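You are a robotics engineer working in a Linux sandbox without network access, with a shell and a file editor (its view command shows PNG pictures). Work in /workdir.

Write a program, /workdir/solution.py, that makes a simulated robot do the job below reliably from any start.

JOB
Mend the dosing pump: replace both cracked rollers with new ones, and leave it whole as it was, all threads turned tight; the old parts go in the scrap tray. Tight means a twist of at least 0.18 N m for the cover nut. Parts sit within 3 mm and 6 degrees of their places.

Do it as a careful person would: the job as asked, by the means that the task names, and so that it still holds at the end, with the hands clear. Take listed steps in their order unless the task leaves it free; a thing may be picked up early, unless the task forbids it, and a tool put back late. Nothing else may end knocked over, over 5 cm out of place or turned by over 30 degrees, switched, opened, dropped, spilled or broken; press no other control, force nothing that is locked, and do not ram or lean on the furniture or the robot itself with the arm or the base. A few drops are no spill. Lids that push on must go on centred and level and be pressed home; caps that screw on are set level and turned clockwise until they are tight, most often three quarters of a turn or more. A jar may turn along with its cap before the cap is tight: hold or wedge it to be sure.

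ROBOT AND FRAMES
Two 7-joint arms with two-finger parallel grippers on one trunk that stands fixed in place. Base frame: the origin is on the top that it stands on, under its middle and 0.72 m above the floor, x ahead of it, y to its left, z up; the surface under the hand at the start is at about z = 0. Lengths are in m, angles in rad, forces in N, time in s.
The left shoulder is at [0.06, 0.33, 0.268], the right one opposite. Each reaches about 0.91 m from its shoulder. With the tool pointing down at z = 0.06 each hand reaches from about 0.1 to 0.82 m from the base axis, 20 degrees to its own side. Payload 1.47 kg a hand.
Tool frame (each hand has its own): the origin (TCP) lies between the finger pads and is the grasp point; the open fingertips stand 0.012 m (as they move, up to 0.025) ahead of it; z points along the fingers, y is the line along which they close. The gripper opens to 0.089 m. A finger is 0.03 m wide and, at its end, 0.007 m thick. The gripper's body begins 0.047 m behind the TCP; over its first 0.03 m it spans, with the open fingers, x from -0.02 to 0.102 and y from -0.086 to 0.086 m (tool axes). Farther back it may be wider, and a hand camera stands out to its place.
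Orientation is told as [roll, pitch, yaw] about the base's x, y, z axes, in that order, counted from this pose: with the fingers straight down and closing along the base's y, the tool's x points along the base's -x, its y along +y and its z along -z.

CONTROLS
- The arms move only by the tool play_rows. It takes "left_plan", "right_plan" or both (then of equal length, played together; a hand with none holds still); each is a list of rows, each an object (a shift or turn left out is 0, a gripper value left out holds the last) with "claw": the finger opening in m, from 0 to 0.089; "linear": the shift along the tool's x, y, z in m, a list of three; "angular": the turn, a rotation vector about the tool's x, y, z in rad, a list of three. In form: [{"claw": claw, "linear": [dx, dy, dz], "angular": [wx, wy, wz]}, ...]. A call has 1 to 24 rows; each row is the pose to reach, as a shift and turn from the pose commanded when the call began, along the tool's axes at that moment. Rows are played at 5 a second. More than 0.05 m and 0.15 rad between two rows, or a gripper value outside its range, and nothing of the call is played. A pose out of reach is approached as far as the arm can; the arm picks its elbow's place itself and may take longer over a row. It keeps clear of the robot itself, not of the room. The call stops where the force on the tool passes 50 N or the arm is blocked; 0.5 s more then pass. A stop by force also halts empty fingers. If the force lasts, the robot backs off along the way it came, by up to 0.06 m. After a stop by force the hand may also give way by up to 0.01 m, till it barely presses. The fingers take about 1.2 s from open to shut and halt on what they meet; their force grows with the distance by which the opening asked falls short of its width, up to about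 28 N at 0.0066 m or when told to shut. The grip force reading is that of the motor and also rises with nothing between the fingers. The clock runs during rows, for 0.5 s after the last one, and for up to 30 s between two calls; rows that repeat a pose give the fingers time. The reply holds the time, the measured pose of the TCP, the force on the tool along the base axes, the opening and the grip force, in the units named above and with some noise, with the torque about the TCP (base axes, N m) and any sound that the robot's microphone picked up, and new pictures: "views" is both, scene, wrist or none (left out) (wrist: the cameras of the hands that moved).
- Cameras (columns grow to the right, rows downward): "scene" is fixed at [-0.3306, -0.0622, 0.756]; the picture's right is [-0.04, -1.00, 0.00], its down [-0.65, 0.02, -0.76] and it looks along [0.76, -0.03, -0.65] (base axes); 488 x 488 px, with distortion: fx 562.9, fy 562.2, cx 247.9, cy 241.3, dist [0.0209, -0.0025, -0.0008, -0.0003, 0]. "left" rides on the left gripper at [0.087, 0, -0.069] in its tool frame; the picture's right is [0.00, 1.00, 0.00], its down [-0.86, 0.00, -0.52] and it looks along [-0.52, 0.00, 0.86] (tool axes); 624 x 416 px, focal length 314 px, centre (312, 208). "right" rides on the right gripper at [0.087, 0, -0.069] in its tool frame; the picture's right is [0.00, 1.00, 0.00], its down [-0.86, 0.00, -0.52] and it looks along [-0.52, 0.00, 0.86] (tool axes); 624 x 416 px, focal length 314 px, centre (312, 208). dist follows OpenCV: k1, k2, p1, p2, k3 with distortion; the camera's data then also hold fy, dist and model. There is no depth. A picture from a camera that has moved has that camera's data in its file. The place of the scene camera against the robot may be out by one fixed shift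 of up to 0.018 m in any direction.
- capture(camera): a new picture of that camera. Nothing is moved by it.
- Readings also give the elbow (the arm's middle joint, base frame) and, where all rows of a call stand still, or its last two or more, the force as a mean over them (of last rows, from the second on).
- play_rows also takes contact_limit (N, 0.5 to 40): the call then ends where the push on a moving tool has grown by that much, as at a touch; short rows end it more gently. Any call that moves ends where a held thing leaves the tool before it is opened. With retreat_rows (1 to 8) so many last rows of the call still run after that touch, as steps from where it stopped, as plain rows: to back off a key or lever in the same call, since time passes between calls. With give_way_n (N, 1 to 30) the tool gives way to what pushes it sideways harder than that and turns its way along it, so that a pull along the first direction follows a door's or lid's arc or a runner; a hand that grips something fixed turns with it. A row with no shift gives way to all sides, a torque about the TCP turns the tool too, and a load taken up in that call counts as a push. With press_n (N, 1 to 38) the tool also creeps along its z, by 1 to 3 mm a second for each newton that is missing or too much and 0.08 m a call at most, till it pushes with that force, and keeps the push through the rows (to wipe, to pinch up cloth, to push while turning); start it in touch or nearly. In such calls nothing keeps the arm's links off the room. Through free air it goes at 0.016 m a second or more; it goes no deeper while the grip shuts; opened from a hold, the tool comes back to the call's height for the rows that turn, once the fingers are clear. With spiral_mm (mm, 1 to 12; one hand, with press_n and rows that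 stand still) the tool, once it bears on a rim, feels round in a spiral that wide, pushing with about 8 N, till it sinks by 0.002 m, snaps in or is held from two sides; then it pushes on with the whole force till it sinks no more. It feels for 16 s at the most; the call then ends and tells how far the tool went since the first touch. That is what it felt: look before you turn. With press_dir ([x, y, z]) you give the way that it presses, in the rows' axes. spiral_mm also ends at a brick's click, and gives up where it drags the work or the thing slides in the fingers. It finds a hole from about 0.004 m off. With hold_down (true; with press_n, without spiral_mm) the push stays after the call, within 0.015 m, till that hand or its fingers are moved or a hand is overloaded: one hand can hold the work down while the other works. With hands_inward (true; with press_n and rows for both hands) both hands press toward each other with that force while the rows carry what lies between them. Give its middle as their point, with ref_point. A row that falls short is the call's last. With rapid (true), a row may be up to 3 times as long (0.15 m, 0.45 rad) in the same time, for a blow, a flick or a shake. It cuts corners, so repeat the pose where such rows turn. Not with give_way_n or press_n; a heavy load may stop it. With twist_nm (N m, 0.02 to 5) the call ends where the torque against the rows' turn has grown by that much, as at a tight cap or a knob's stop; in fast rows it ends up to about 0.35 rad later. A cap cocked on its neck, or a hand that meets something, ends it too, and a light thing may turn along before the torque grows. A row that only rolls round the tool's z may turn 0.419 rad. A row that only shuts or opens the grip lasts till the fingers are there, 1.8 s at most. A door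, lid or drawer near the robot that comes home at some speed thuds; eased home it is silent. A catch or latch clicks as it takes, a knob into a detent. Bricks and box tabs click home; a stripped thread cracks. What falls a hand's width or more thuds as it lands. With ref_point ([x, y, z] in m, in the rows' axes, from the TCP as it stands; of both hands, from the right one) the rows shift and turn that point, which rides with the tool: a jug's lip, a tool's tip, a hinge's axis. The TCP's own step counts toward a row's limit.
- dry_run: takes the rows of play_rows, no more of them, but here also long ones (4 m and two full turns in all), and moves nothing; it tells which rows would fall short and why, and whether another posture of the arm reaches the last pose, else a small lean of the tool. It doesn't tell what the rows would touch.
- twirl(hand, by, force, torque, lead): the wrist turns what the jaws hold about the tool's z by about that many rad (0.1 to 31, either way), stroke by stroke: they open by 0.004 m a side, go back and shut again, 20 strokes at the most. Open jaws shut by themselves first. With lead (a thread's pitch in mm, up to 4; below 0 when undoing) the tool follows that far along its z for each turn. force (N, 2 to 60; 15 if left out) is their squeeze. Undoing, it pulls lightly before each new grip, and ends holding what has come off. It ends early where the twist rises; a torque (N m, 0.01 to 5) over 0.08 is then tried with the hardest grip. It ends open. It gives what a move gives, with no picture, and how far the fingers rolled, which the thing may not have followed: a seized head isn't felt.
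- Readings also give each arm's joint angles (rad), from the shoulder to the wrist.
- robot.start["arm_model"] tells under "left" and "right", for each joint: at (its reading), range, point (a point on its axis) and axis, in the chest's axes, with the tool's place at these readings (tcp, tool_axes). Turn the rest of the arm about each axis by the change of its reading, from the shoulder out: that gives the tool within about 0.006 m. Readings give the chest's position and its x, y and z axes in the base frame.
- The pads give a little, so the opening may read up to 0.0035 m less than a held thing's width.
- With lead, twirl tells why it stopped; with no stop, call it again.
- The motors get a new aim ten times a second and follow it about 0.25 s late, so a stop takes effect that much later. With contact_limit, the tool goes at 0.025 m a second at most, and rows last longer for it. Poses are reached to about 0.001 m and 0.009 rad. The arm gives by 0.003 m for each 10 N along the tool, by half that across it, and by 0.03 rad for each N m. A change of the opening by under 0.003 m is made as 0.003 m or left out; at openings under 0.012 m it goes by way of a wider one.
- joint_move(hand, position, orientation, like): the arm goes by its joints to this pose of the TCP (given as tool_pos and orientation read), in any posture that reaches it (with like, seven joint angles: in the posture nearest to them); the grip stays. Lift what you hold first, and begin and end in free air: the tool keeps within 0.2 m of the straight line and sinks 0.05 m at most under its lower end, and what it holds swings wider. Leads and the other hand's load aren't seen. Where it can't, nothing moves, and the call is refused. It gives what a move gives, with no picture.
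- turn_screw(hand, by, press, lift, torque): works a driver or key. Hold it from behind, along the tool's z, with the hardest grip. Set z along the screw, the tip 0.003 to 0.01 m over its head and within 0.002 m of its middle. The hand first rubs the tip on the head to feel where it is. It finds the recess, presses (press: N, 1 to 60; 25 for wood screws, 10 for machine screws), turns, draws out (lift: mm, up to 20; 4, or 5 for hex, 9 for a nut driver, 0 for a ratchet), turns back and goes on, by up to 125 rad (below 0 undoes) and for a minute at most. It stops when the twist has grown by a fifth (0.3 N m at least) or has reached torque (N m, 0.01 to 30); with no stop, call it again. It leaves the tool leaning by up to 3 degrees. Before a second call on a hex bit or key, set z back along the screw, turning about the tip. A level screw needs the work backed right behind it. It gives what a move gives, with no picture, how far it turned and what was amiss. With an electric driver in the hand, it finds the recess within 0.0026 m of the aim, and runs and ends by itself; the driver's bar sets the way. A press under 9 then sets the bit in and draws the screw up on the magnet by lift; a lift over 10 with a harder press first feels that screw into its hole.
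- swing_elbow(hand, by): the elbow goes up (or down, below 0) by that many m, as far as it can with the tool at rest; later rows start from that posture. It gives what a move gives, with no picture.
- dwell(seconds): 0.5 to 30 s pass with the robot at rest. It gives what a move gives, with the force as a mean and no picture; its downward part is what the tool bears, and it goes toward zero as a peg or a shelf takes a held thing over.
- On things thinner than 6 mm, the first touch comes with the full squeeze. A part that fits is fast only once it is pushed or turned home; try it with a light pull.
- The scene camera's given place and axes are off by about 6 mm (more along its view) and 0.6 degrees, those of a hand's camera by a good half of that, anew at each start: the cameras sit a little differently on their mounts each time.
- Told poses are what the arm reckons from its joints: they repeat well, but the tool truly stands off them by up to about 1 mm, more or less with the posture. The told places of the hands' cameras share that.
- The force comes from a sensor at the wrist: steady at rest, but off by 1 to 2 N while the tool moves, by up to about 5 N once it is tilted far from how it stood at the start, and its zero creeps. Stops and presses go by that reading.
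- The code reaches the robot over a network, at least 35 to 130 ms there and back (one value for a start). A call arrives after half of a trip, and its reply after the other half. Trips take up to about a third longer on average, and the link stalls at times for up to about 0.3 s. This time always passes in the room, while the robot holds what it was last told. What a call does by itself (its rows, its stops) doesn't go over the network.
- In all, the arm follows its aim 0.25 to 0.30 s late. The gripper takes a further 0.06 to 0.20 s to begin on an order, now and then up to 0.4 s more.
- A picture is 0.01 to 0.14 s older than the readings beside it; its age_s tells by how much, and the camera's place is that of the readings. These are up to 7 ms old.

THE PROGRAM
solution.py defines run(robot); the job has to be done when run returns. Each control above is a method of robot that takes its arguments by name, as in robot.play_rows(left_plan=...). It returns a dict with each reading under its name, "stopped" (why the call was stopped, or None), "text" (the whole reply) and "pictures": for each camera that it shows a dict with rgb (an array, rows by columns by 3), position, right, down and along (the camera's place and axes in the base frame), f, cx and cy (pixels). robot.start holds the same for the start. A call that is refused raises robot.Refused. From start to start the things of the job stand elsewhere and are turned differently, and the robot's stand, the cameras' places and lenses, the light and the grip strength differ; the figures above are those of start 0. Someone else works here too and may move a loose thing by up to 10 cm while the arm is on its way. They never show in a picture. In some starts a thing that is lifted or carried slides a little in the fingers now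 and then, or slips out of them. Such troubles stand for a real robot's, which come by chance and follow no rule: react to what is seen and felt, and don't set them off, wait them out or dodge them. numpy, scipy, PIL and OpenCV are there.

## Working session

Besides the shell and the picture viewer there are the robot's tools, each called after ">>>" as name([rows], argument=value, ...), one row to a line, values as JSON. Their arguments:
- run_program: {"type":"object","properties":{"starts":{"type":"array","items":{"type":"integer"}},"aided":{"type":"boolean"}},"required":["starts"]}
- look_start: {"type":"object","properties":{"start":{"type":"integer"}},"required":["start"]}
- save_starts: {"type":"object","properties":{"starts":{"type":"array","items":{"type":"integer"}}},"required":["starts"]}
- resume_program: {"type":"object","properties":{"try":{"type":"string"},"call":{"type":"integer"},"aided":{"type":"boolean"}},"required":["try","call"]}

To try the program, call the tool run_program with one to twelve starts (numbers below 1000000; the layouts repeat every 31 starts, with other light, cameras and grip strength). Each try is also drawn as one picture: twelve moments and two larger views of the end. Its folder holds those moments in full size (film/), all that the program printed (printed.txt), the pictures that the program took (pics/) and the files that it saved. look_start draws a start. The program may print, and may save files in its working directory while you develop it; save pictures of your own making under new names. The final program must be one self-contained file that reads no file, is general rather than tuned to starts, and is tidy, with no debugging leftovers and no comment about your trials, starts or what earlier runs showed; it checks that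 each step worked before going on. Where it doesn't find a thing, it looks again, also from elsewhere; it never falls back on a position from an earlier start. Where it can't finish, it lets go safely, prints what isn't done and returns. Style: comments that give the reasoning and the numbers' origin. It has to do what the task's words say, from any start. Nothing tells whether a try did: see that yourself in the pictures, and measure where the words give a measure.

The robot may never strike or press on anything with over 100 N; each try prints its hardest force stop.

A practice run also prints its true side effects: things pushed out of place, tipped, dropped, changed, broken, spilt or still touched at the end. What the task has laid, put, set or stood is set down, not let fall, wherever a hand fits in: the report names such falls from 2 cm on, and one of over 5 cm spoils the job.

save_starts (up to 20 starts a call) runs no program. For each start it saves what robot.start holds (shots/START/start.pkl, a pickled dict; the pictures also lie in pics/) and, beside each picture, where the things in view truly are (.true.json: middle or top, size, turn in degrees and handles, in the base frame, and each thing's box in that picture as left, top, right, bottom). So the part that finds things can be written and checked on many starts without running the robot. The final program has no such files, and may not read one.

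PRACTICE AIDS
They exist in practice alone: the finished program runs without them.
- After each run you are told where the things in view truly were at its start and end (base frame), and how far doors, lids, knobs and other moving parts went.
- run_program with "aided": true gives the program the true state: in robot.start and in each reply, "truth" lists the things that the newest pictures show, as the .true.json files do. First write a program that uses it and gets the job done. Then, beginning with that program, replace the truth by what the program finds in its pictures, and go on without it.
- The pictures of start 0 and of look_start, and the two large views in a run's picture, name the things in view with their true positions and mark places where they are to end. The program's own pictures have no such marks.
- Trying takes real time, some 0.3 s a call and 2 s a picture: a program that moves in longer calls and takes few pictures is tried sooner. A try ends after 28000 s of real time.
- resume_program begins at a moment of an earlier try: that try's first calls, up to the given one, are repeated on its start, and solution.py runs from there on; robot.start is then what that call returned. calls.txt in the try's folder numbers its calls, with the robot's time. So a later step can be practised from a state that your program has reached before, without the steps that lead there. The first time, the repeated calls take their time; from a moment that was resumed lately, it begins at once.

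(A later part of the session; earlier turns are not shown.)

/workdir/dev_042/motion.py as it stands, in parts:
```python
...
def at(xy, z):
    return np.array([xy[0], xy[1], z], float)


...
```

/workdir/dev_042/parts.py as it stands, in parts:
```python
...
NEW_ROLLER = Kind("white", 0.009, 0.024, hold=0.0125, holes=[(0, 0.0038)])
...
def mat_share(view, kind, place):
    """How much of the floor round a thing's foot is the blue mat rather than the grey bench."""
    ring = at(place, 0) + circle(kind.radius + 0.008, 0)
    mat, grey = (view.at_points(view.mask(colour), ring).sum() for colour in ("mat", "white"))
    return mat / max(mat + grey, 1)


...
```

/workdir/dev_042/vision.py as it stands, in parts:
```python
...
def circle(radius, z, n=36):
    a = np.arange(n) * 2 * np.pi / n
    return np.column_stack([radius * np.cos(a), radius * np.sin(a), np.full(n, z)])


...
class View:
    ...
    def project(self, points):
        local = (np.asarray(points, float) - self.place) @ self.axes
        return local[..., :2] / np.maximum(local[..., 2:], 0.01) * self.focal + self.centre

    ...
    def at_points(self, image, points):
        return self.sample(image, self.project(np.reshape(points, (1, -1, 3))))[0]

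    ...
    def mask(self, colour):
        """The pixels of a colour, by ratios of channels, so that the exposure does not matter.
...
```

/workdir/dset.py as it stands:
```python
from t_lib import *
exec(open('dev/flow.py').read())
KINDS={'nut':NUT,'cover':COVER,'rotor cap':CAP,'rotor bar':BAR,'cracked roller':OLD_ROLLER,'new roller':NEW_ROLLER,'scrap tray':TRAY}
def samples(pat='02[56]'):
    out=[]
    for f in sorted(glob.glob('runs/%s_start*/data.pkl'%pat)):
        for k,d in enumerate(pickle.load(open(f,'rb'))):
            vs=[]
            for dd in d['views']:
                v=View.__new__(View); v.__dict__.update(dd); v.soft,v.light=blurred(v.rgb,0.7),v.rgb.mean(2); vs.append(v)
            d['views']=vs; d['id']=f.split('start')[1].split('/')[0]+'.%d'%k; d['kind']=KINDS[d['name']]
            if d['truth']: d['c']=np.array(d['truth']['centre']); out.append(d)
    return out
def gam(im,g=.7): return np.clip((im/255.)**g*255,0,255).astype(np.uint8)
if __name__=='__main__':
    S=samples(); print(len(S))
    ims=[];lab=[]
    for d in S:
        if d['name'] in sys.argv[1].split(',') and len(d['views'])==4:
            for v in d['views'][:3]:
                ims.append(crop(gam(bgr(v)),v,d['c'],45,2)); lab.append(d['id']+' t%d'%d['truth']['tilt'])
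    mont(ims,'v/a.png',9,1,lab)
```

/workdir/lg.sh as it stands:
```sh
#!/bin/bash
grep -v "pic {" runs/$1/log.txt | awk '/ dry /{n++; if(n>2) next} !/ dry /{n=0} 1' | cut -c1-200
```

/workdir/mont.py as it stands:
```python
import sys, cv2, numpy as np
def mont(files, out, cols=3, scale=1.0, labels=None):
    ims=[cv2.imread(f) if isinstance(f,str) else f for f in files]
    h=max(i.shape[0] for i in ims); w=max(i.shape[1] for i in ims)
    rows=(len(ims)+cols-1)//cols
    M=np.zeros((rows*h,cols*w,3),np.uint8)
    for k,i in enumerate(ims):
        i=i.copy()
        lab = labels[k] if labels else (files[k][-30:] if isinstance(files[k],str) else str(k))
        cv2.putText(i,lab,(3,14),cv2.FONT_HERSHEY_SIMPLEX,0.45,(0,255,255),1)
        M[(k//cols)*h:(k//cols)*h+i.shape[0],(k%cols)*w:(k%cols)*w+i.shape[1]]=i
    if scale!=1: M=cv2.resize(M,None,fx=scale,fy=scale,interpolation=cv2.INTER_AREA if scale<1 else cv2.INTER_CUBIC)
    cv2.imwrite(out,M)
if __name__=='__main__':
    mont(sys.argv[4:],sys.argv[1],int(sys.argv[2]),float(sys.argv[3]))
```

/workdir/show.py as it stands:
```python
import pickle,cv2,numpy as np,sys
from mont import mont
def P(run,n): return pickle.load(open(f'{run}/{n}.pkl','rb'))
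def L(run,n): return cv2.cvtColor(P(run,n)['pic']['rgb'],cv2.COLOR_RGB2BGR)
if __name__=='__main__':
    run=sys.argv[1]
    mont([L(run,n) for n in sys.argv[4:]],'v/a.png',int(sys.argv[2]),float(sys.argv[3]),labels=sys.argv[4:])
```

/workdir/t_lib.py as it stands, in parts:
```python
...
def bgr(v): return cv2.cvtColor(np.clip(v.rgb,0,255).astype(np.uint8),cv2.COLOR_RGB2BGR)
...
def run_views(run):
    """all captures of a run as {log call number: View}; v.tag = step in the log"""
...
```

>>> run_program(starts=[238,207,218,258,300,289,280,276], aided=true)

```text
start 238: the program ran to its end; ended at 913 s after 600 calls; force stops 0; side effects: none; picture: runs/043_start238/film.png
truly, at the start (base frame, m): pump tube middle [0.16, -0.15, 0.063], turned -90.0 degrees; roller middle [0.076, -0.254, 0.015], turned -103.0 degrees; roller middle [0.19, 0.07, 0.015], turned -36.0 degrees; rotor bar middle [0.172, -0.15, 0.082], turned -90.0 degrees; pump cover middle [0.162, -0.15, 0.088], turned -90.0 degrees; rotor cap middle [0.172, -0.15, 0.094], turned -90.0 degrees; cover nut middle [0.162, -0.088, 0.118], turned -90.0 degrees; cover nut middle [0.162, -0.212, 0.118], turned -90.0 degrees; scrap top [0.142, 0.184, 0.007], turned 72.0 degrees; leaflet middle [0.495, -0.02, 0.133], turned -100.0 degrees; scrap screen middle [0.248, -0.442, 0.017], turned 1.0 degrees; scrap screen middle [0.25, -0.603, 0.017], turned -1.0 degrees; scrap tray middle [0.142, 0.184, 0.018], turned 72.0 degrees
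truly, at the end (base frame, m): pump tube middle [0.16, -0.15, 0.063], turned -90.0 degrees; roller middle [0.172, -0.17, 0.065], turned -134.0 degrees; roller middle [0.172, -0.13, 0.065], turned -55.0 degrees; rotor bar middle [0.172, -0.15, 0.082], turned -90.0 degrees; pump cover middle [0.162, -0.149, 0.088], turned -90.0 degrees; rotor cap middle [0.172, -0.15, 0.094], turned -98.0 degrees; cover nut middle [0.162, -0.088, 0.118], turned -90.0 degrees; cover nut middle [0.162, -0.212, 0.118], turned -99.0 degrees; cracked roller middle [0.15, 0.15, 0.019], turned -120.0 degrees; cracked roller middle [0.182, 0.172, 0.019], turned 1.0 degrees; scrap top [0.142, 0.184, 0.007], turned 72.0 degrees; scrap screen middle [0.248, -0.442, 0.017], turned 1.0 degrees; scrap screen middle [0.25, -0.603, 0.017], turned -1.0 degrees; leaflet middle [0.495, -0.02, 0.133], turned -100.0 degrees
Trying again: the cover does not go home
The pump is mended.
calls 600 dry 166 robot 913 s wall 868 s elbow (0.4351, 'left', 134)

start 207: the program ran to its end; ended at 834 s after 565 calls; force stops 0; side effects: none; picture: runs/043_start207/film.png
truly, at the start (base frame, m): pump tube middle [0.16, -0.15, 0.063], turned -90.0 degrees; roller middle [0.19, 0.07, 0.015], turned -36.0 degrees; rotor bar middle [0.172, -0.15, 0.082], turned -90.0 degrees; pump cover middle [0.162, -0.15, 0.088], turned -90.0 degrees; rotor cap middle [0.172, -0.15, 0.094], turned -90.0 degrees; cover nut middle [0.162, -0.088, 0.118], turned -90.0 degrees; cover nut middle [0.162, -0.212, 0.118], turned -90.0 degrees; cracked roller middle [0.172, -0.129, 0.065], turned -90.0 degrees; cracked roller middle [0.172, -0.171, 0.065], turned -90.0 degrees; scrap top [0.142, 0.184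, 0.007], turned 72.0 degrees; leaflet middle [0.495, -0.02, 0.133], turned -100.0 degrees
truly, at the end (base frame, m): pump tube middle [0.16, -0.15, 0.063], turned -90.0 degrees; roller middle [0.172, -0.171, 0.065], turned -155.0 degrees; roller middle [0.172, -0.129, 0.065], turned -55.0 degrees; rotor bar middle [0.172, -0.149, 0.082], turned -90.0 degrees; pump cover middle [0.162, -0.15, 0.088], turned -89.0 degrees; rotor cap middle [0.172, -0.15, 0.094], turned -95.0 degrees; cover nut middle [0.162, -0.088, 0.118], turned 178.0 degrees; cover nut middle [0.162, -0.212, 0.118], turned -89.0 degrees; cracked roller middle [0.153, 0.15, 0.019], turned -120.0 degrees; cracked roller middle [0.184, 0.17, 0.019], turned 16.0 degrees; scrap top [0.142, 0.184, 0.007], turned 72.0 degrees; scrap screen middle [0.248, -0.442, 0.017], turned 1.0 degrees; scrap screen middle [0.25, -0.603, 0.017], turned -1.0 degrees; leaflet middle [0.495, -0.02, 0.133], turned -100.0 degrees
The pump is mended.
calls 565 dry 156 robot 834 s wall 803 s elbow (0.4341, 'left', 135)

start 218: the program ran to its end; ended at 507 s after 280 calls; force stops 0; side effects: none; picture: runs/043_start218/film.png
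truly, at the start (base frame, m): pump tube middle [0.16, -0.1, 0.063], turned -90.0 degrees; roller middle [0.003, -0.145, 0.012], turned -178.0 degrees; roller middle [0.285, -0.092, 0.015], turned 172.0 degrees; rotor bar middle [0.172, -0.1, 0.082], turned -90.0 degrees; pump cover middle [0.162, -0.1, 0.088], turned -90.0 degrees; cover nut middle [0.162, -0.038, 0.118], turned -90.0 degrees; cover nut middle [0.162, -0.162, 0.118], turned -90.0 degrees; scrap top [0.087, 0.162, 0.007], turned -54.0 degrees; leaflet middle [0.502, 0.056, 0.133], turned -94.0 degrees; scrap screen middle [0.248, -0.392, 0.017], turned 1.0 degrees; scrap screen middle [0.25, -0.553, 0.017], turned -1.0 degrees
truly, at the end (base frame, m): pump tube middle [0.16, -0.1, 0.063], turned -90.0 degrees; roller middle [0.21, 0.01, 0.015], turned 155.0 degrees; roller middle [0.285, -0.092, 0.015], turned 172.0 degrees; rotor bar middle [0.356, -0.209, 0.005], turned -90.0 degrees; pump cover middle [0.28, 0.106, 0.04], turned -104.0 degrees; rotor cap middle [0.151, 0.051, 0.01], turned -20.0 degrees; cover nut middle [0.291, -0.193, 0.012], turned 29.0 degrees; cover nut middle [0.306, -0.039, 0.012], turned 123.0 degrees; cracked roller middle [0.091, 0.125, 0.019], turned -60.0 degrees; cracked roller middle [0.127, 0.152, 0.019], turned 136.0 degrees; scrap top [0.087, 0.162, 0.007], turned -54.0 degrees; scrap tray middle [0.087, 0.162, 0.018], turned -54.0 degrees; leaflet middle [0.502, 0.056, 0.133], turned -94.0 degrees; scrap screen middle [0.25, -0.553, 0.017], turned -1.0 degrees; leaflet middle [0.459, -0.82, 0.133], turned -90.0 degrees
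Trying again: the left arm cannot get to [0.054 0.136 0.038]
Trying again: the new roller does not come to stand where it should
Trying again: the new roller does not come to stand where it should
Trying again: the new roller does not come to stand where it should
Trying again: the new roller does not come to stand where it should
Stopped: the new roller does not come to stand where it should
Not done: fit new roller, fit new roller, fit rotor bar, fit rotor cap, fit cover, fit nut, fit nut
calls 280 dry 66 robot 507 s wall 455 s elbow (0.331, 'left', 177)

start 258: the program ran to its end; ended at 704 s after 418 calls; force stops 0; side effects: none; picture: runs/043_start258/film.png
truly, at the start (base frame, m): pump tube middle [0.15, 0.04, 0.063], turned 180.0 degrees; roller middle [0.32, 0.072, 0.015], turned -143.0 degrees; roller middle [0.313, 0.015, 0.015], turned -7.0 degrees; rotor bar middle [0.15, 0.028, 0.082], turned 180.0 degrees; pump cover middle [0.15, 0.038, 0.088], turned 180.0 degrees; rotor cap middle [0.15, 0.028, 0.094], turned 180.0 degrees; cover nut middle [0.212, 0.038, 0.118], turned 180.0 degrees; cover nut middle [0.088, 0.038, 0.118], turned 180.0 degrees; cracked roller middle [0.17, 0.028, 0.065], turned 180.0 degrees; cracked roller middle [0.129, 0.028, 0.065], turned 180.0 degrees; scrap top [0.54, 0.045, 0.007], turned 180.0 degrees; leaflet middle [0.367, -0.268, 0.134], turned 163.0 degrees; scrap tray middle [0.54, 0.045, 0.018], turned 180.0 degrees
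truly, at the end (base frame, m): pump tube middle [0.15, 0.04, 0.063], turned 180.0 degrees; roller middle [0.171, 0.028, 0.065], turned -103.0 degrees; roller middle [0.13, 0.028, 0.065], turned 44.0 degrees; rotor bar middle [0.15, 0.028, 0.082], turned 180.0 degrees; pump cover middle [0.151, 0.038, 0.088], turned 180.0 degrees; rotor cap middle [0.15, 0.028, 0.094], turned -109.0 degrees; cover nut middle [0.212, 0.038, 0.118], turned 37.0 degrees; cover nut middle [0.088, 0.038, 0.118], turned -175.0 degrees; cracked roller middle [0.54, 0.045, 0.019], turned 31.0 degrees; cracked roller middle [0.569, 0.044, 0.019], turned -179.0 degrees; scrap top [0.54, 0.045, 0.007], turned 180.0 degrees; leaflet middle [0.367, -0.268, 0.134], turned 163.0 degrees; scrap screen middle [-0.142, -0.048, 0.017], turned -89.0 degrees
The pump is mended.
calls 418 dry 47 robot 704 s wall 569 s elbow (0.341, 'left', 14)

start 300: the program ran to its end; ended at 836 s after 587 calls; force stops 0; side effects: none; picture: runs/043_start300/film.png
truly, at the start (base frame, m): pump tube middle [0.16, -0.15, 0.063], turned -90.0 degrees; roller middle [0.19, 0.07, 0.015], turned -36.0 degrees; rotor bar middle [0.172, -0.15, 0.082], turned -90.0 degrees; pump cover middle [0.162, -0.15, 0.088], turned -90.0 degrees; rotor cap middle [0.172, -0.15, 0.094], turned -90.0 degrees; cover nut middle [0.162, -0.088, 0.118], turned -90.0 degrees; cover nut middle [0.162, -0.212, 0.118], turned -90.0 degrees; cracked roller middle [0.172, -0.129, 0.065], turned -90.0 degrees; cracked roller middle [0.172, -0.171, 0.065], turned -90.0 degrees; scrap top [0.142, 0.184, 0.007], turned 72.0 degrees; leaflet middle [0.495, -0.02, 0.133], turned -100.0 degrees
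truly, at the end (base frame, m): pump tube middle [0.16, -0.15, 0.063], turned -90.0 degrees; roller middle [0.172, -0.17, 0.065], turned -30.0 degrees; roller middle [0.172, -0.129, 0.065], turned -55.0 degrees; rotor bar middle [0.172, -0.15, 0.082], turned -90.0 degrees; pump cover middle [0.162, -0.15, 0.088], turned -90.0 degrees; rotor cap middle [0.172, -0.15, 0.094], turned -99.0 degrees; cover nut middle [0.162, -0.088, 0.118], turned -105.0 degrees; cover nut middle [0.162, -0.212, 0.118], turned -97.0 degrees; cracked roller middle [0.151, 0.151, 0.019], turned -121.0 degrees; cracked roller middle [0.183, 0.173, 0.019], turned -1.0 degrees; scrap top [0.142, 0.184, 0.007], turned 72.0 degrees; scrap screen middle [0.248, -0.442, 0.017], turned 1.0 degrees; scrap screen middle [0.25, -0.603, 0.017], turned -1.0 degrees; leaflet middle [0.495, -0.02, 0.133], turned -100.0 degrees
The pump is mended.
calls 587 dry 168 robot 836 s wall 792 s elbow (0.4361, 'left', 139)

start 289: the program ran to its end; ended at 699 s after 426 calls; force stops 0; side effects: none; picture: runs/043_start289/film.png
truly, at the start (base frame, m): pump tube middle [0.15, 0.04, 0.063], turned 180.0 degrees; roller middle [0.32, 0.072, 0.015], turned -143.0 degrees; roller middle [0.313, 0.015, 0.015], turned -7.0 degrees; rotor bar middle [0.15, 0.028, 0.082], turned 180.0 degrees; pump cover middle [0.15, 0.038, 0.088], turned 180.0 degrees; rotor cap middle [0.15, 0.028, 0.094], turned 180.0 degrees; cover nut middle [0.212, 0.038, 0.118], turned 180.0 degrees; cover nut middle [0.088, 0.038, 0.118], turned 180.0 degrees; scrap top [0.54, 0.045, 0.007], turned 180.0 degrees; leaflet middle [0.367, -0.268, 0.134], turned 163.0 degrees
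truly, at the end (base frame, m): pump tube middle [0.15, 0.04, 0.063], turned 180.0 degrees; roller middle [0.129, 0.028, 0.065], turned -104.0 degrees; roller middle [0.17, 0.028, 0.065], turned 44.0 degrees; rotor bar middle [0.15, 0.028, 0.082], turned -180.0 degrees; pump cover middle [0.15, 0.038, 0.088], turned -180.0 degrees; rotor cap middle [0.15, 0.028, 0.094], turned 179.0 degrees; cover nut middle [0.212, 0.038, 0.118], turned -30.0 degrees; cover nut middle [0.088, 0.038, 0.118], turned -162.0 degrees; cracked roller middle [0.541, 0.045, 0.019], turned -150.0 degrees; cracked roller middle [0.572, 0.045, 0.019], turned -179.0 degrees; scrap top [0.54, 0.045, 0.007], turned 180.0 degrees; leaflet middle [0.367, -0.268, 0.134], turned 163.0 degrees; scrap screen middle [-0.142, -0.048, 0.017], turned -89.0 degrees
The pump is mended.
calls 426 dry 44 robot 699 s wall 554 s elbow (0.401, 'left', 10)

start 280: the program ran to its end; ended at 716 s after 448 calls; force stops 0; side effects: none; picture: runs/043_start280/film.png
truly, at the start (base frame, m): pump tube middle [0.16, -0.1, 0.063], turned -90.0 degrees; roller middle [0.003, -0.145, 0.012], turned -178.0 degrees; roller middle [0.285, -0.092, 0.015], turned 172.0 degrees; rotor bar middle [0.172, -0.1, 0.082], turned -90.0 degrees; pump cover middle [0.162, -0.1, 0.088], turned -90.0 degrees; rotor cap middle [0.172, -0.1, 0.094], turned -90.0 degrees; cover nut middle [0.162, -0.038, 0.118], turned -90.0 degrees; cover nut middle [0.162, -0.162, 0.118], turned -90.0 degrees; cracked roller middle [0.172, -0.079, 0.065], turned -90.0 degrees; scrap top [0.087, 0.162, 0.007], turned -54.0 degrees; leaflet middle [0.502, 0.056, 0.133], turned -94.0 degrees; scrap screen middle [0.248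, -0.392, 0.017], turned 1.0 degrees; scrap screen middle [0.25, -0.553, 0.017], turned -1.0 degrees
truly, at the end (base frame, m): pump tube middle [0.16, -0.1, 0.063], turned -90.0 degrees; roller middle [0.172, -0.079, 0.065], turned 170.0 degrees; roller middle [0.172, -0.12, 0.065], turned 112.0 degrees; rotor bar middle [0.172, -0.1, 0.082], turned -90.0 degrees; pump cover middle [0.161, -0.1, 0.088], turned -90.0 degrees; rotor cap middle [0.172, -0.1, 0.094], turned -99.0 degrees; cover nut middle [0.162, -0.038, 0.118], turned -123.0 degrees; cover nut middle [0.162, -0.162, 0.118], turned -40.0 degrees; cracked roller middle [0.084, 0.124, 0.019], turned -60.0 degrees; cracked roller middle [0.122, 0.15, 0.019], turned 120.0 degrees; scrap top [0.087, 0.162, 0.007], turned -54.0 degrees; scrap screen middle [0.248, -0.392, 0.017], turned 1.0 degrees; scrap screen middle [0.25, -0.553, 0.017], turned -1.0 degrees; leaflet middle [0.459, -0.82, 0.133], turned -90.0 degrees; scrap tray middle [0.087, 0.162, 0.018], turned -54.0 degrees
Trying again: the left arm cannot get to [0.048 0.136 0.038]
The pump is mended.
calls 448 dry 80 robot 716 s wall 589 s elbow (0.3302, 'left', 184)

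start 276: the program ran to its end; ended at 705 s after 420 calls; force stops 0; side effects: none; picture: runs/043_start276/film.png
truly, at the start (base frame, m): pump tube middle [0.26, -0.15, 0.063], turned -90.0 degrees; roller middle [0.204, -0.023, 0.015], turned -42.0 degrees; roller middle [0.246, 0.004, 0.015], turned -95.0 degrees; rotor bar middle [0.272, -0.15, 0.082], turned -90.0 degrees; pump cover middle [0.262, -0.15, 0.088], turned -90.0 degrees; rotor cap middle [0.272, -0.15, 0.094], turned -90.0 degrees; cover nut middle [0.262, -0.088, 0.118], turned -90.0 degrees; cover nut middle [0.262, -0.212, 0.118], turned -90.0 degrees; cracked roller middle [0.272, -0.129, 0.065], turned -90.0 degrees; cracked roller middle [0.272, -0.171, 0.065], turned -90.0 degrees; scrap top [0.255, 0.24, 0.007], turned -90.0 degrees; scrap screen middle [0.348, -0.442, 0.017], turned 1.0 degrees; leaflet middle [0.603, 0.01, 0.133], turned -83.0 degrees; scrap tray middle [0.255, 0.24, 0.018], turned -90.0 degrees; rinse arm middle [0.257, -0.565, 0.014], turned -90.0 degrees
truly, at the end (base frame, m): pump tube middle [0.26, -0.15, 0.063], turned -90.0 degrees; roller middle [0.272, -0.17, 0.065], turned -50.0 degrees; roller middle [0.272, -0.129, 0.065], turned -75.0 degrees; rotor bar middle [0.272, -0.15, 0.082], turned -90.0 degrees; pump cover middle [0.262, -0.151, 0.088], turned -90.0 degrees; rotor cap middle [0.272, -0.15, 0.094], turned -98.0 degrees; cover nut middle [0.262, -0.088, 0.118], turned -180.0 degrees; cover nut middle [0.262, -0.212, 0.118], turned 103.0 degrees; cracked roller middle [0.279, 0.245, 0.019], turned -30.0 degrees; cracked roller middle [0.278, 0.215, 0.019], turned -89.0 degrees; scrap top [0.255, 0.24, 0.007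], turned -90.0 degrees; scrap screen middle [0.348, -0.442, 0.017], turned 1.0 degrees; scrap screen middle [0.35, -0.603, 0.017], turned -1.0 degrees; rinse arm middle [0.257, -0.565, 0.014], turned -90.0 degrees; wash arm middle [0.193, -0.56, 0.016], turned -90.0 degrees
The pump is mended.
calls 420 dry 53 robot 705 s wall 567 s elbow (0.4319, 'left', 72)
```

```bash
cd /workdir; ./lg.sh 043_start218 | awk -F'[][ ]' '$2>160' | head -150
```

```text
[161 332s]   lower -> (-0.3, 'F', [0.1, -0.1, -0.3])
[162 334s]   close_on -> ([0.4, 0.0, 12.2], 'err [81.3, -246.0, 46.0] tilt 0 dyaw -30', 0.0179)
[163 336s] scrap cracked roller
[163 336s]   ranked 26 of 180 0.9 s
[164 336s]   dry 14 : row 14 (row 14: the arm would meet the robot's body; short by 0.006 m and 0.0 rad; another posture of the arm reaches the last pose)
[166 342s]   approach -> ([54.0, 136.0, 43.0], -150, 0.0, 0.0, 'room', [5.0, 40.0, 39.0], 'q', [1.0, -1.2, 0.6, 3.0, 0.5, 1.3, 1.6])
[167 342s]   seen scrap [-3.3, -0.8, 0.0] 0.94 err [3.5, 0.7, -0.0] tilt 0 dyaw -0
[169 345s]    play_rows {'contact_limit': 3} None ["left hand out of reach, approached as far as the arm can: row 2 (row 2: the arm would meet the robot's body; short by 0.008 m and 0.0 rad)"] p [53.0
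[169 345s]  FAIL scrap the left arm cannot get to [0.054 0.136 0.038]
Trying again: the left arm cannot get to [0.054 0.136 0.038]
[169 345s] scrap cracked roller
[169 345s]   ranked 26 of 180 0.7 s
[170 345s]   dry 9 : row 9 (row 9: the arm would meet the robot's body; short by 0.032 m and 0.0 rad; another posture of the arm reaches the last pose)
[171 345s]   dry 15 : row 15 (row 15: the arm would meet the robot's body; short by 0.005 m and 0.0 rad; another posture of the arm reaches the last pose)
[177 356s]   approach -> ([126.0, 151.0, 43.0], -60, 0.0, 0.0, 'room', [9.0, 40.0, 16.0], 'q', [2.1, -1.5, -0.8, 2.9, -0.8, 1.6, -2.2])
[178 356s]   seen scrap [-3.0, -1.5, 0.0] 0.92 err [3.5, 0.7, -0.0] tilt 0 dyaw -0
[180 360s]    play_rows {'contact_limit': 3} stopped in row 9 (left hand): the force on the tool changed by as much as w [] p [126.9, 151.0, 40.9] F [0.0, -0.1, 0.3] w 0.0176
[180 360s]   lower -> (2.7, 'F', [0.0, -0.1, 0.3])
[183 363s]   seen shows [1.2, -1.0, 0.0] 0.65 err [-0.3, -0.7, -2.3] tilt 0 dyaw -16
[183 363s] pick_up new roller
[183 363s]   ranked 209 of 468 2.9 s
[185 368s]    swing_elbow [1.414, -0.932, -0.314, 3.157, -0.318, 0.92, -2.773]
[186 368s]   dry 15 : row 7, 8, 9, 10, 11, 12, 13, 14, 15 (row 7: the arm would meet the robot's body; short by 0.028 m and 0.209 rad; another posture of the arm reaches the last pose)
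[187 368s]   dry 16 : row 7, 8, 9, 10, 11, 12, 13, 14, 15, 16 (row 7: the arm would meet the robot's body; short by 0.017 m and 0.14 rad; another posture of the arm reaches the last po
[211 376s]   approach -> ([18.0, -150.0, 33.0], -30, 0.5, 0.0, 'room', [15.0, 40.0, 24.0], 'q', [1.7, 0.5, -0.2, 1.8, 0.5, 1.2, -2.5])
[212 376s]   recognise -> (True, [2.7, -144.7, 24.0], 'err [-0.3, 0.3, -0.0] tilt 0 dyaw 88')
[214 380s]   lower -> (0.6, 'F', [1.3, 0.9, -1.0])
[215 380s]   seen shows [-0.4, 0.2, 0.0] 0.82 err [-0.3, 0.3, -0.0] tilt 0 dyaw 88
[216 382s]   close_on -> ([6.1, 0.0, 14.8], 'err [-0.3, 0.3, -0.0] tilt 0 dyaw 88', 0.0179)
[217 383s] lay_aside new roller
[217 383s]   free_spots -> [([235.0, -250.0], 0), ([315.0, -140.0], 0), ([275.0, -140.0], 0)]
[217 383s]   ranked 160 of 360 2.1 s
[219 391s]   approach -> ([237.0, -238.0, 34.0], 80, 0.5, 0.0, 'room', [19.0, 40.0, 40.0], 'q', [1.6, 0.5, -0.3, 2.1, 1.2, 0.4, -1.5])
[220 393s]    play_rows {'contact_limit': 3} stopped in row 6 (left hand): the force on the tool changed by as much as w [] p [237.8, -235.4, 34.2] F [-1.0, -0.3, 1.3] w 0.0179
[220 393s]   lower -> (5.6, 'F', [-1.0, -0.3, 1.3])
[222 396s] pick_up new roller
[222 396s]   ranked 204 of 468 3.1 s
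[226 407s]   approach -> ([236.0, -248.0, 38.0], -130, 0.0, 0.0, 'room', [30.0, 28.0, 40.0], 'q', [2.0, 0.9, -1.1, 1.6, 0.9, 1.2, 1.7])
[227 407s]   recognise -> (True, [236.3, -246.8, 24.0], 'err [-0.7, 0.2, -0.0] tilt 0 dyaw 87')
[229 410s]   lower -> (0.0, 'F', [0.2, -0.3, 0.0])
[230 410s]   seen shows [0.5, 0.3, 0.0] 0.82 err [-0.7, 0.2, -0.0] tilt 0 dyaw 87
[231 412s]   close_on -> ([-0.5, -0.0, 12.7], 'err [-0.7, 0.2, -0.0] tilt 0 dyaw 87', 0.0179)
[232 413s] lay_aside new roller
[232 413s]   free_spots -> [([235.0, -250.0], 0), ([315.0, -140.0], 0), ([275.0, -140.0], 0)]
[232 413s]   ranked 246 of 360 2.1 s
[233 417s]    swing_elbow [1.515, 0.67, -0.295, 1.634, 0.243, 0.874, 1.993]
[233 417s]    swing_elbow {'hand': 'left', 'by': 0.15} None ['left hand out of reach, approached as far as the arm can: row 1'] p [236.3, -247.2, 56.7] F [0.3, -0.1, -0.5] w 0.0179
[235 421s]   approach -> ([315.0, -140.0, 37.0], 140, 0.0, 0.0, 'room', [25.0, 40.0, 40.0], 'q', [1.1, 0.4, -0.1, 2.0, 0.0, 0.7, 0.4])
[236 423s]    play_rows {'contact_limit': 3} stopped in row 7 (left hand): the force on the tool changed by as much as w [] p [315.5, -140.4, 39.6] F [-0.3, 0.5, 1.2] w 0.0179
[236 423s]   lower -> (7.9, 'F', [-0.3, 0.5, 1.2])
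[238 426s] pick_up new roller
[238 426s]   ranked 270 of 468 3.2 s
[241 432s]   approach -> ([315.0, -140.0, 38.0], 120, 0.0, 0.0, 'room', [16.0, 35.0, 40.0], 'q', [1.1, 0.4, 0.0, 2.0, -0.0, 0.8, 0.0])
[242 432s]   recognise -> (True, [315.4, -138.8, 27.0], 'err [0.4, 0.2, -0.0] tilt 0 dyaw 88')
[244 436s]   lower -> (-0.6, 'F', [0.1, -0.3, -0.3])
[245 436s]   seen shows [-0.2, -0.3, 0.0] 0.83 err [0.4, 0.2, -0.0] tilt 0 dyaw 88
[246 438s]   close_on -> ([-0.4, 0.1, 12.5], 'err [0.4, 0.2, -0.0] tilt 0 dyaw 88', 0.0179)
[247 439s] lay_aside new roller
[247 439s]   free_spots -> [([235.0, -250.0], 0), ([315.0, -140.0], 0), ([275.0, -140.0], 0)]
[247 439s]   ranked 247 of 360 1.8 s
[249 443s]   approach -> ([315.0, -140.0, 37.0], 120, 0.0, 0.0, 'room', [23.0, 39.0, 40.0], 'q', [1.1, 0.4, 0.0, 2.0, -0.0, 0.7, 0.0])
[250 445s]   lower -> (-0.2, 'F', [0.1, -0.2, -0.2])
[251 446s]  FAIL lay_aside the new roller does not come to stand where it should
Trying again: the new roller does not come to stand where it should
[251 446s] lay_aside new roller
[251 446s]   free_spots -> [([235.0, -250.0], 0), ([350.0, -80.0], 0), ([270.0, -255.0], 0)]
[251 446s]   ranked 244 of 360 2.1 s
[253 453s]   approach -> ([235.0, -250.0, 37.0], -120, 0.0, 0.0, 'room', [40.0, 32.0, 40.0], 'q', [1.5, 0.7, -0.3, 1.6, 0.2, 0.9, 2.2])
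[254 455s]   lower -> (0.2, 'F', [0.3, -0.3, 0.0])
[255 456s]  FAIL lay_aside the new roller does not come to stand where it should
Trying again: the new roller does not come to stand where it should
[255 456s] lay_aside new roller
[255 456s]   free_spots -> [([350.0, -80.0], 0), ([210.0, 10.0], 0), ([360.0, -35.0], 0)]
[255 456s]   ranked 214 of 360 2.1 s
[257 461s]   approach -> ([300.0, -255.0, 37.0], -120, 0.0, 0.0, 'room', [25.0, 29.0, 40.0], 'q', [1.4, 0.8, -0.3, 1.5, 0.2, 1.0, 2.1])
[258 463s]   lower -> (-0.2, 'F', [0.2, 0.2, -0.6])
[259 464s]  FAIL lay_aside the new roller does not come to stand where it should
Trying again: the new roller does not come to stand where it should
[259 464s] lay_aside new roller
[259 464s]   free_spots -> [([350.0, -80.0], 0), ([210.0, 10.0], 0), ([360.0, -35.0], 0)]
[259 464s]   ranked 199 of 360 2.0 s
[261 471s]   approach -> ([310.0, 230.0, 37.0], -80, 0.0, 0.0, 'room', [23.0, 40.0, 40.0], 'q', [1.0, -0.4, -0.7, 2.9, -0.5, 0.6, 2.5])
[262 473s]   lower -> (-0.4, 'F', [0.1, -0.4, 0.0])
[263 474s]  FAIL lay_aside the new roller does not come to stand where it should
Trying again: the new roller does not come to stand where it should
[263 474s] lay_aside new roller
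[263 474s]   free_spots -> [([350.0, -80.0], 0), ([210.0, 10.0], 0), ([360.0, -35.0], 0)]
[263 474s]   ranked 197 of 360 2.3 s
[264 478s]    swing_elbow [0.881, -0.403, -0.602, 2.936, -0.414, 0.585, 2.417]
[264 478s]    swing_elbow {'hand': 'left', 'by': 0.15} None ['left hand out of reach, approached as far as the arm can: row 1'] p [308.7, 230.4, 61.0] F [0.4, -0.4, -0.5] w 0.0173
[266 480s]   approach -> ([350.0, 315.0, 37.0], -60, 0.0, 0.0, 'room', [40.0, 40.0, 40.0], 'q', [0.7, -0.3, -0.7, 2.9, -0.4, 0.6, 2.4])
[267 482s]   lower -> (-0.2, 'F', [0.3, -0.2, -0.5])
[268 483s]  FAIL lay_aside the new roller does not come to stand where it should
Stopped: the new roller does not come to stand where it should
Not done: fit new roller, fit new roller, fit rotor bar, fit rotor cap, fit cover, fit nut, fit nut
[268 483s] leave
[268 483s] lay_aside new roller
[268 483s]   free_spots -> [([350.0, -80.0], 0), ([210.0, 10.0], 0), ([360.0, -35.0], 0)]
[268 483s]   ranked 169 of 360 1.9 s
[269 486s]    swing_elbow [0.482, -0.295, -0.487, 2.873, -0.267, 0.543, 2.335]
[269 486s]    swing_elbow {'hand': 'left', 'by': 0.15} None ['left hand out of reach, approached as far as the arm can: row 1'] p [349.6, 314.6, 61.3] F [0.2, -0.4, -0.3] w 0.0173
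[272 495s]   approach -> ([210.0, 10.0, 37.0], 80, 0.0, 0.0, 'room', [10.0, 40.0, 40.0], 'q', [1.8, -0.1, -0.7, 2.7, -0.1, 0.5, -0.6])
[273 497s]   lower -> (-0.1, 'F', [0.2, -0.2, -0.3])
[274 498s]  FAIL lay_aside the new roller does not come to stand where it should
[275 501s]    play_rows {'contact_limit': 3} stopped in row 9 (left hand): the force on the tool changed by as much as w [] p [210.3, 9.4, 31.2] F [0.4, 0.1, 0.4] w 0.0173
[276 502s]    play_rows {'contact_limit': 5} stopped in row 2 (left hand): the force on the tool changed by as much as w [] p [210.2, 9.4, 31.2] F [0.2, -0.2, -0.1] w 0.0173
[276 502s]   lower -> (11.2, 'F', [0.2, -0.2, -0.1])
[280 507s]   approach -> ([210.0, 9.0, 300.0], 80, (0.0), (0.0), 'room', [40.0, 40.0, 40.0], 'q', [1.7, -0.5, -0.5, 2.2, -0.2, 1.3, -0.4])
```

```bash
cd /workdir; cat t_lib.py; ls runs/043_start218/pics | tail -20; grep "pic {" runs/043_start218/log.txt | tail -8
```

```text
import sys,pickle,os,glob,json
import numpy as np
src=''.join(open(f'dev/{n}.py').read() for n in ['head','motion','vision','parts','astray','bench'] if os.path.exists(f'dev/{n}.py'))
exec(src)
from show import P
from mont import mont
def bgr(v): return cv2.cvtColor(np.clip(v.rgb,0,255).astype(np.uint8),cv2.COLOR_RGB2BGR)
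def draw(im,v,pts,col=(0,255,255)):
    h=cv2.convexHull((v.project(pts)*16).astype(np.int32)); cv2.polylines(im,[h],True,col,1,cv2.LINE_AA,4)
def load_pic(f):
    d=json.load(open(f[:-4]+'.json')); d['rgb']=cv2.cvtColor(cv2.imread(f),cv2.COLOR_BGR2RGB); return d
def run_meta(run):
    L=open('runs/%s/log.txt'%run).read().split('\n')
    l=[x for x in L if 'measure_pump ->' in x][0]
    t=eval(l.split('->')[1].replace('np.float64',''))
    return Pump(np.array(t[0])/1000,t[1]),np.array(t[5]),np.array(t[7],np.float32),t[8]
def run_views(run):
    """all captures of a run as {log call number: View}; v.tag = step in the log"""
    pump,mount,gains,side=run_meta(run)
    L=[];tag=''
    for x in open('runs/%s/log.txt'%run):
        if '   pic {' in x: L.append((int(x[1:].split()[0]),json.loads(x.split('pic ')[1]),tag))
        elif x.startswith('[') and x.split('] ')[1][0]!=' ': tag=x.split('] ')[1].strip()
    fs=[f for f in sorted(glob.glob('runs/%s/pics/*.png'%run),key=lambda f:int(f.split('/')[-1].split('_')[0])) if '/000_' not in f]
    assert len(fs)==len(L),(len(fs),len(L))
    out={}
    for f,(n,l,tag) in zip(fs,L):
        ax=Pose(None,*l['o'][::-1]).axes; d=load_pic(f); own=side in f
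        v=View(d,gains if own else white_balance(d),mount*own,[np.array(l['p'])+b@ax.T for b in finger_bodies(l['w'])]); v.pos,v.tool,v.w,v.tag,v.own,v.yaw=np.array(l['p']),ax,l['w'],tag,own,l['o'][2]; out[n]=v
    return pump,out
def crop(im,v,p,half=70,k=3):
    c=v.project(np.array(p)).round().astype(int); im=cv2.copyMakeBorder(im,half,half,half,half,0); c=np.clip(c,0,[623,415])
    return cv2.resize(im[c[1]:c[1]+2*half,c[0]:c[0]+2*half],None,fx=k,fy=k,interpolation=cv2.INTER_CUBIC)
192_left.json
192_left.png
202_left.json
202_left.png
213_left.json
213_left.png
219_left.json
219_left.png
248_left.json
248_left.png
252_left.json
252_left.png
265_left.json
265_left.png
268_left.json
268_left.png
281_left.json
281_left.png
284_left.json
284_left.png
[178 356s]   pic {"p": [0.1261, 0.1513, 0.1528], "o": [-0.002, 0.0, -1.042], "w": 0.0176}
[183 363s]   pic {"p": [0.1266, 0.1514, 0.0863], "o": [-0.003, -0.002, -1.051], "w": 0.0307}
[212 376s]   pic {"p": [0.0377, -0.1619, 0.0728], "o": [0.0, 0.501, -0.524], "w": 0.0355}
[215 380s]   pic {"p": [0.0133, -0.1508, 0.034], "o": [0.0, 0.501, -0.525], "w": 0.0355}
[227 407s]   pic {"p": [0.2367, -0.2477, 0.0829], "o": [-0.002, -0.003, -2.265], "w": 0.0358}
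[230 410s]   pic {"p": [0.2367, -0.2467, 0.0365], "o": [-0.003, -0.003, -2.274], "w": 0.0358}
[242 432s]   pic {"p": [0.3147, -0.1403, 0.0828], "o": [-0.002, -0.001, 2.096], "w": 0.0358}
[245 436s]   pic {"p": [0.3156, -0.1385, 0.0389], "o": [-0.002, -0.001, 2.096], "w": 0.0358}
```

```bash
cd /workdir; cat > t43.py <<'EOF'
from t_lib import *
pump,V=run_views('043_start218')
ims=[]
for n,top in ((227,[.2363,-.2468,.024]),(242,[.3154,-.1388,.027])):
    v=V[n]; print(mat_share(v,NEW_ROLLER,np.array(top)))
    im=bgr(v); ring=at(top,0)+circle(.017,0)
    for p,m,w in zip(v.project(ring),v.at_points(v.mask('mat'),ring),v.at_points(v.mask('white'),ring)):
        cv2.circle(im,tuple(p.round().astype(int).tolist()),2,(255,0,0) if m>.5 else (0,255,255) if w>.5 else (0,0,255),-1)
    ims.append(im)
cv2.imwrite('v/a.png',np.hstack(ims))
EOF
python3 t43.py
```

```text
0.1373698
0.4574653
```

View /workdir/v/a.png

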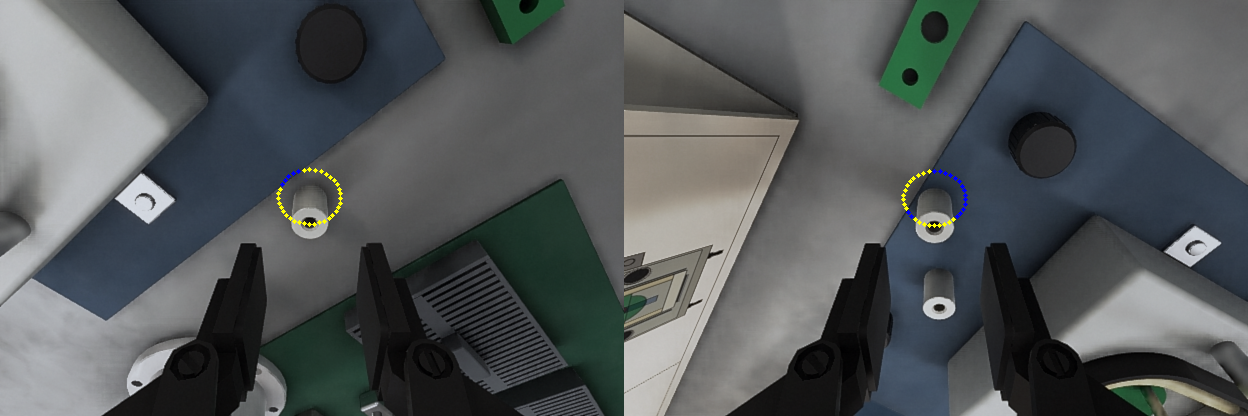

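```bash
cd /workdir; ./lg.sh 043_start238 | grep -n -B22 -A22 "cover does not go home" | cut -c1-210 | head -70; cat t29.py | head -60
```

```text
192-[396 575s] put_in rotor cap
193-[398 578s]   approach -> ([172.0, -149.0, 115.0], 90, 0.0, 0.0, 'room', [3.0, 40.0, 40.0], 'q', [1.5, 0.2, -0.2, 2.1, 0.0, 0.9, -0.3])
194-[399 578s]   seen check_grip [-0.3, 0.9, 0.0] 0.85 err [0.3, 0.0, -1.1] tilt 2 dyaw 20
195-[400 580s]    play_rows {'contact_limit': 4} stopped in row 5 (left hand): the force on the tool changed by as much as w ['heard: snap'] p [172.3, -149.2, 114.3] F [1.5, 0.8, -1.1] w 0.018
196-[400 580s]   lower -> (1.2, 'F', [1.5, 0.8, -1.1])
197-[404 585s]   seen shows [0.3, -0.2, 0.0] 1.0 err [0.0, 0.5, 0.0] tilt 0 dyaw 8
198-[404 585s] pick_up cover
199-[404 585s]   ranked 2 of 2 0.0 s
200-[407 592s]   approach -> ([324.0, 435.0, 89.0], -90, 0.0, 0.0, 'room', [40.0, 40.0, 40.0], 'q', [0.3, -0.6, -0.7, 2.8, -0.5, 0.9, 1.6])
201-[408 592s]   recognise -> (True, [324.6, 438.1, 77.0], 'err [-0.4, 3.1, 3.0] tilt 0 dyaw -0')
202-[410 595s]   lower -> (-0.8, 'F', [0.8, 1.0, 0.1])
203-[411 595s]   seen shows [-0.0, 0.4, 0.0] 0.91 err [-0.4, 3.1, 3.0] tilt 0 dyaw -0
204-[412 597s]   close_on -> ([0.2, 0.0, 11.0], 'err [-0.4, 3.1, 3.0] tilt 0 dyaw -0', 0.0121)
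205-[413 598s] put_in cover
206-[414 599s]    swing_elbow [-0.079, -0.469, -0.34, 2.843, -0.223, 0.759, 1.346]
207-[414 599s]    swing_elbow {'hand': 'left', 'by': 0.15} None ['left hand out of reach, approached as far as the arm can: row 1'] p [323.6, 437.7, 107.7] F [0.8, 0.9, -1.9] w 0.0121
208-[417 606s]   approach -> ([162.0, -150.0, 136.0], 180, 0.0, 0.0, 'room', [10.0, 40.0, 40.0], 'q', [0.7, 0.1, 0.7, 2.0, -0.1, 1.1, 1.4])
209-[418 606s]   seen check_grip [0.8, 0.0, 0.0] 0.2 err [2.6, -0.7, 7.0] tilt 1 dyaw 90
210-[419 609s]    play_rows {'contact_limit': 4} stopped in row 14 (left hand): the force on the tool changed by as much as  [] p [162.9, -149.8, 159.6] F [1.8, 0.8, -0.4] w 0.0121
211-[420 610s]    play_rows {'contact_limit': 6} stopped in row 2 (left hand): the force on the tool changed by as much as w [] p [163.4, -150.1, 159.3] F [3.0, -0.9, -2.1] w 0.0121
212-[420 610s]   lower -> (25.3, 'F', [3.0, -0.9, -2.1])
213-[421 614s]    play_rows {'press_n': 6, 'spiral_mm': 4} stopped in row 5 (left hand): it sank and bears again, or is held from two sides; the commanded pose is now the measured one [] p [165.1, -150.2,
214:[423 634s]  FAIL put_in the cover does not go home
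215:Trying again: the cover does not go home
216-[423 634s] lay_aside cover
217-[423 634s]   free_spots -> [([285.0, 35.0], 165), ([285.0, 35.0], 0), ([285.0, 35.0], 75)]
218-[423 634s]   ranked 362 of 362 1.6 s
219-[425 640s]   approach -> ([285.0, 35.0, 85.0], 165, 0.0, 0.0, 'room', [40.0, 40.0, 40.0], 'q', [0.5, -0.1, 0.4, 2.6, 0.1, 0.7, 0.6])
220-[426 642s]    play_rows {'contact_limit': 3} stopped in row 4 (left hand): the force on the tool changed by as much as w [] p [284.7, 37.2, 96.2] F [1.1, 1.1, -2.0] w 0.0121
221-[427 643s]    play_rows {'contact_limit': 5} stopped in row 2 (left hand): the force on the tool changed by as much as w [] p [285.0, 36.4, 95.9] F [1.1, 1.1, -1.8] w 0.0121
222-[427 643s]   lower -> (15.9, 'F', [1.1, 1.1, -1.8])
223-[429 645s] pick_up cover
224-[429 645s]   ranked 2 of 2 0.0 s
225-[432 648s]   approach -> ([285.0, 36.0, 88.0], 165, 0.0, 0.0, 'room', [40.0, 40.0, 40.0], 'q', [0.5, -0.2, 0.4, 2.5, 0.1, 0.8, 0.6])
226-[433 648s]   recognise -> (True, [281.9, 38.1, 77.0], 'err [-0.1, 1.1, 0.0] tilt 0 dyaw 0')
227-[435 651s]   lower -> (-0.2, 'F', [0.9, 1.0, 0.2])
228-[436 651s]   seen shows [-0.7, -0.0, 0.0] 0.88 err [-0.1, 1.1, 0.0] tilt 0 dyaw 0
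229-[437 653s]   close_on -> ([-0.1, 0.0, 12.1], 'err [-0.1, 1.1, 0.0] tilt 0 dyaw 0', 0.0121)
230-[438 654s] put_in cover
231-[440 657s]   approach -> ([162.0, -150.0, 137.0], -180, 0.0, 0.0, 'room', [11.0, 40.0, 40.0], 'q', [0.6, 0.1, 0.7, 2.0, -0.1, 1.1, 1.4])
232-[441 657s]   seen check_grip [-0.2, 0.4, 0.0] 0.65 err [-0.2, -0.5, -0.1] tilt 0 dyaw -15
233-[442 662s]    play_rows {'contact_limit': 4} stopped in row 17 (left hand): the force on the tool changed by as much as  [] p [162.4, -149.4, 137.2] F [0.8, 0.9, -1.7] w 0.0121
234-[442 662s]   lower -> (2.1, 'F', [0.8, 0.9, -1.7])
235-[445 664s]   seen shows [0.4, 0.5, 0.0] 1.0 err [0.0, -0.5, 0.0] tilt 0 dyaw 0
236-[445 664s] pick_up nut
237-[445 664s]   ranked 174 of 468 2.4 s
from dset import *
import time
class FA(Arm):
    def __init__(s,side): s.side=side; s.sign=1 if side=='left' else -1; s.shoulder=np.array([.06,.33*s.sign])
class NoMap:
    height=0
    def distance(s,p): return np.ones(p.shape[:-1])
def fake(pump,side='left'):
    m=Mechanic.__new__(Mechanic); m.pump=pump; m.held=None; m.arm=FA(side); m.other=FA('right' if side=='left' else 'left')
    m.feet=[Foot(m.arm.shoulder),Foot(m.other.shoulder)]; m.trunk=m.feet+[Solid((0,0,.6),0,(.05,.05),.05)]; m.map=NoMap(); m.parts=[]; m.felt=[]
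    return m
def test(m,part):
    for (width,choices),play in product(any_grips(part.kind,part.lie),(0.008,0.045)):
        t=time.time(); o=min(width+play,.089); R=m.tight_grips(part,[p for p,_ in choices],width,o)
        print(width,o,len(R),'%.0fs'%(time.time()-t))
        for p,g in list(zip(R,m.margins(part,R,width,o) if R else []))[:4]: print('   m%.1f y%.0f p%.2f r%.2f'%(g*1000,np.degrees(p.yaw)%360,p.pitch,p.roll),np.round((part.lie.middle-p.place)@p.axes*1000,1))
if __name__=='__main__':
  m=fake(Pump((0.162,-0.15),-np.pi/2))
  part=Part('new roller',NEW_ROLLER,(0.076,-0.254,0.027),0,'astray'); part.lie=Lie(part.top-[0,0,.012],turned(0.3)); m.parts=[part]
  test(m,part)
  m=fake(Pump((0.26,-0.15),-np.pi/2)); m.parts=[part,Part('new roller',NEW_ROLLER,m.pump.point(-.0205,.01,.077),0,'pump')]
  part.lie=Lie(m.pump.point(.008,-.025,.063),np.eye(3)); test(m,part)
  m=fake(Pump((0.26,-0.15),-np.pi/2)); part=Part('bar',BAR,(0.105,-0.272,0.01),0,'astray'); m.parts=[part]
  part.lie=Lie(part.top-[0,0,.005],turned(float(sys.argv[1]))); test(m,part)
```

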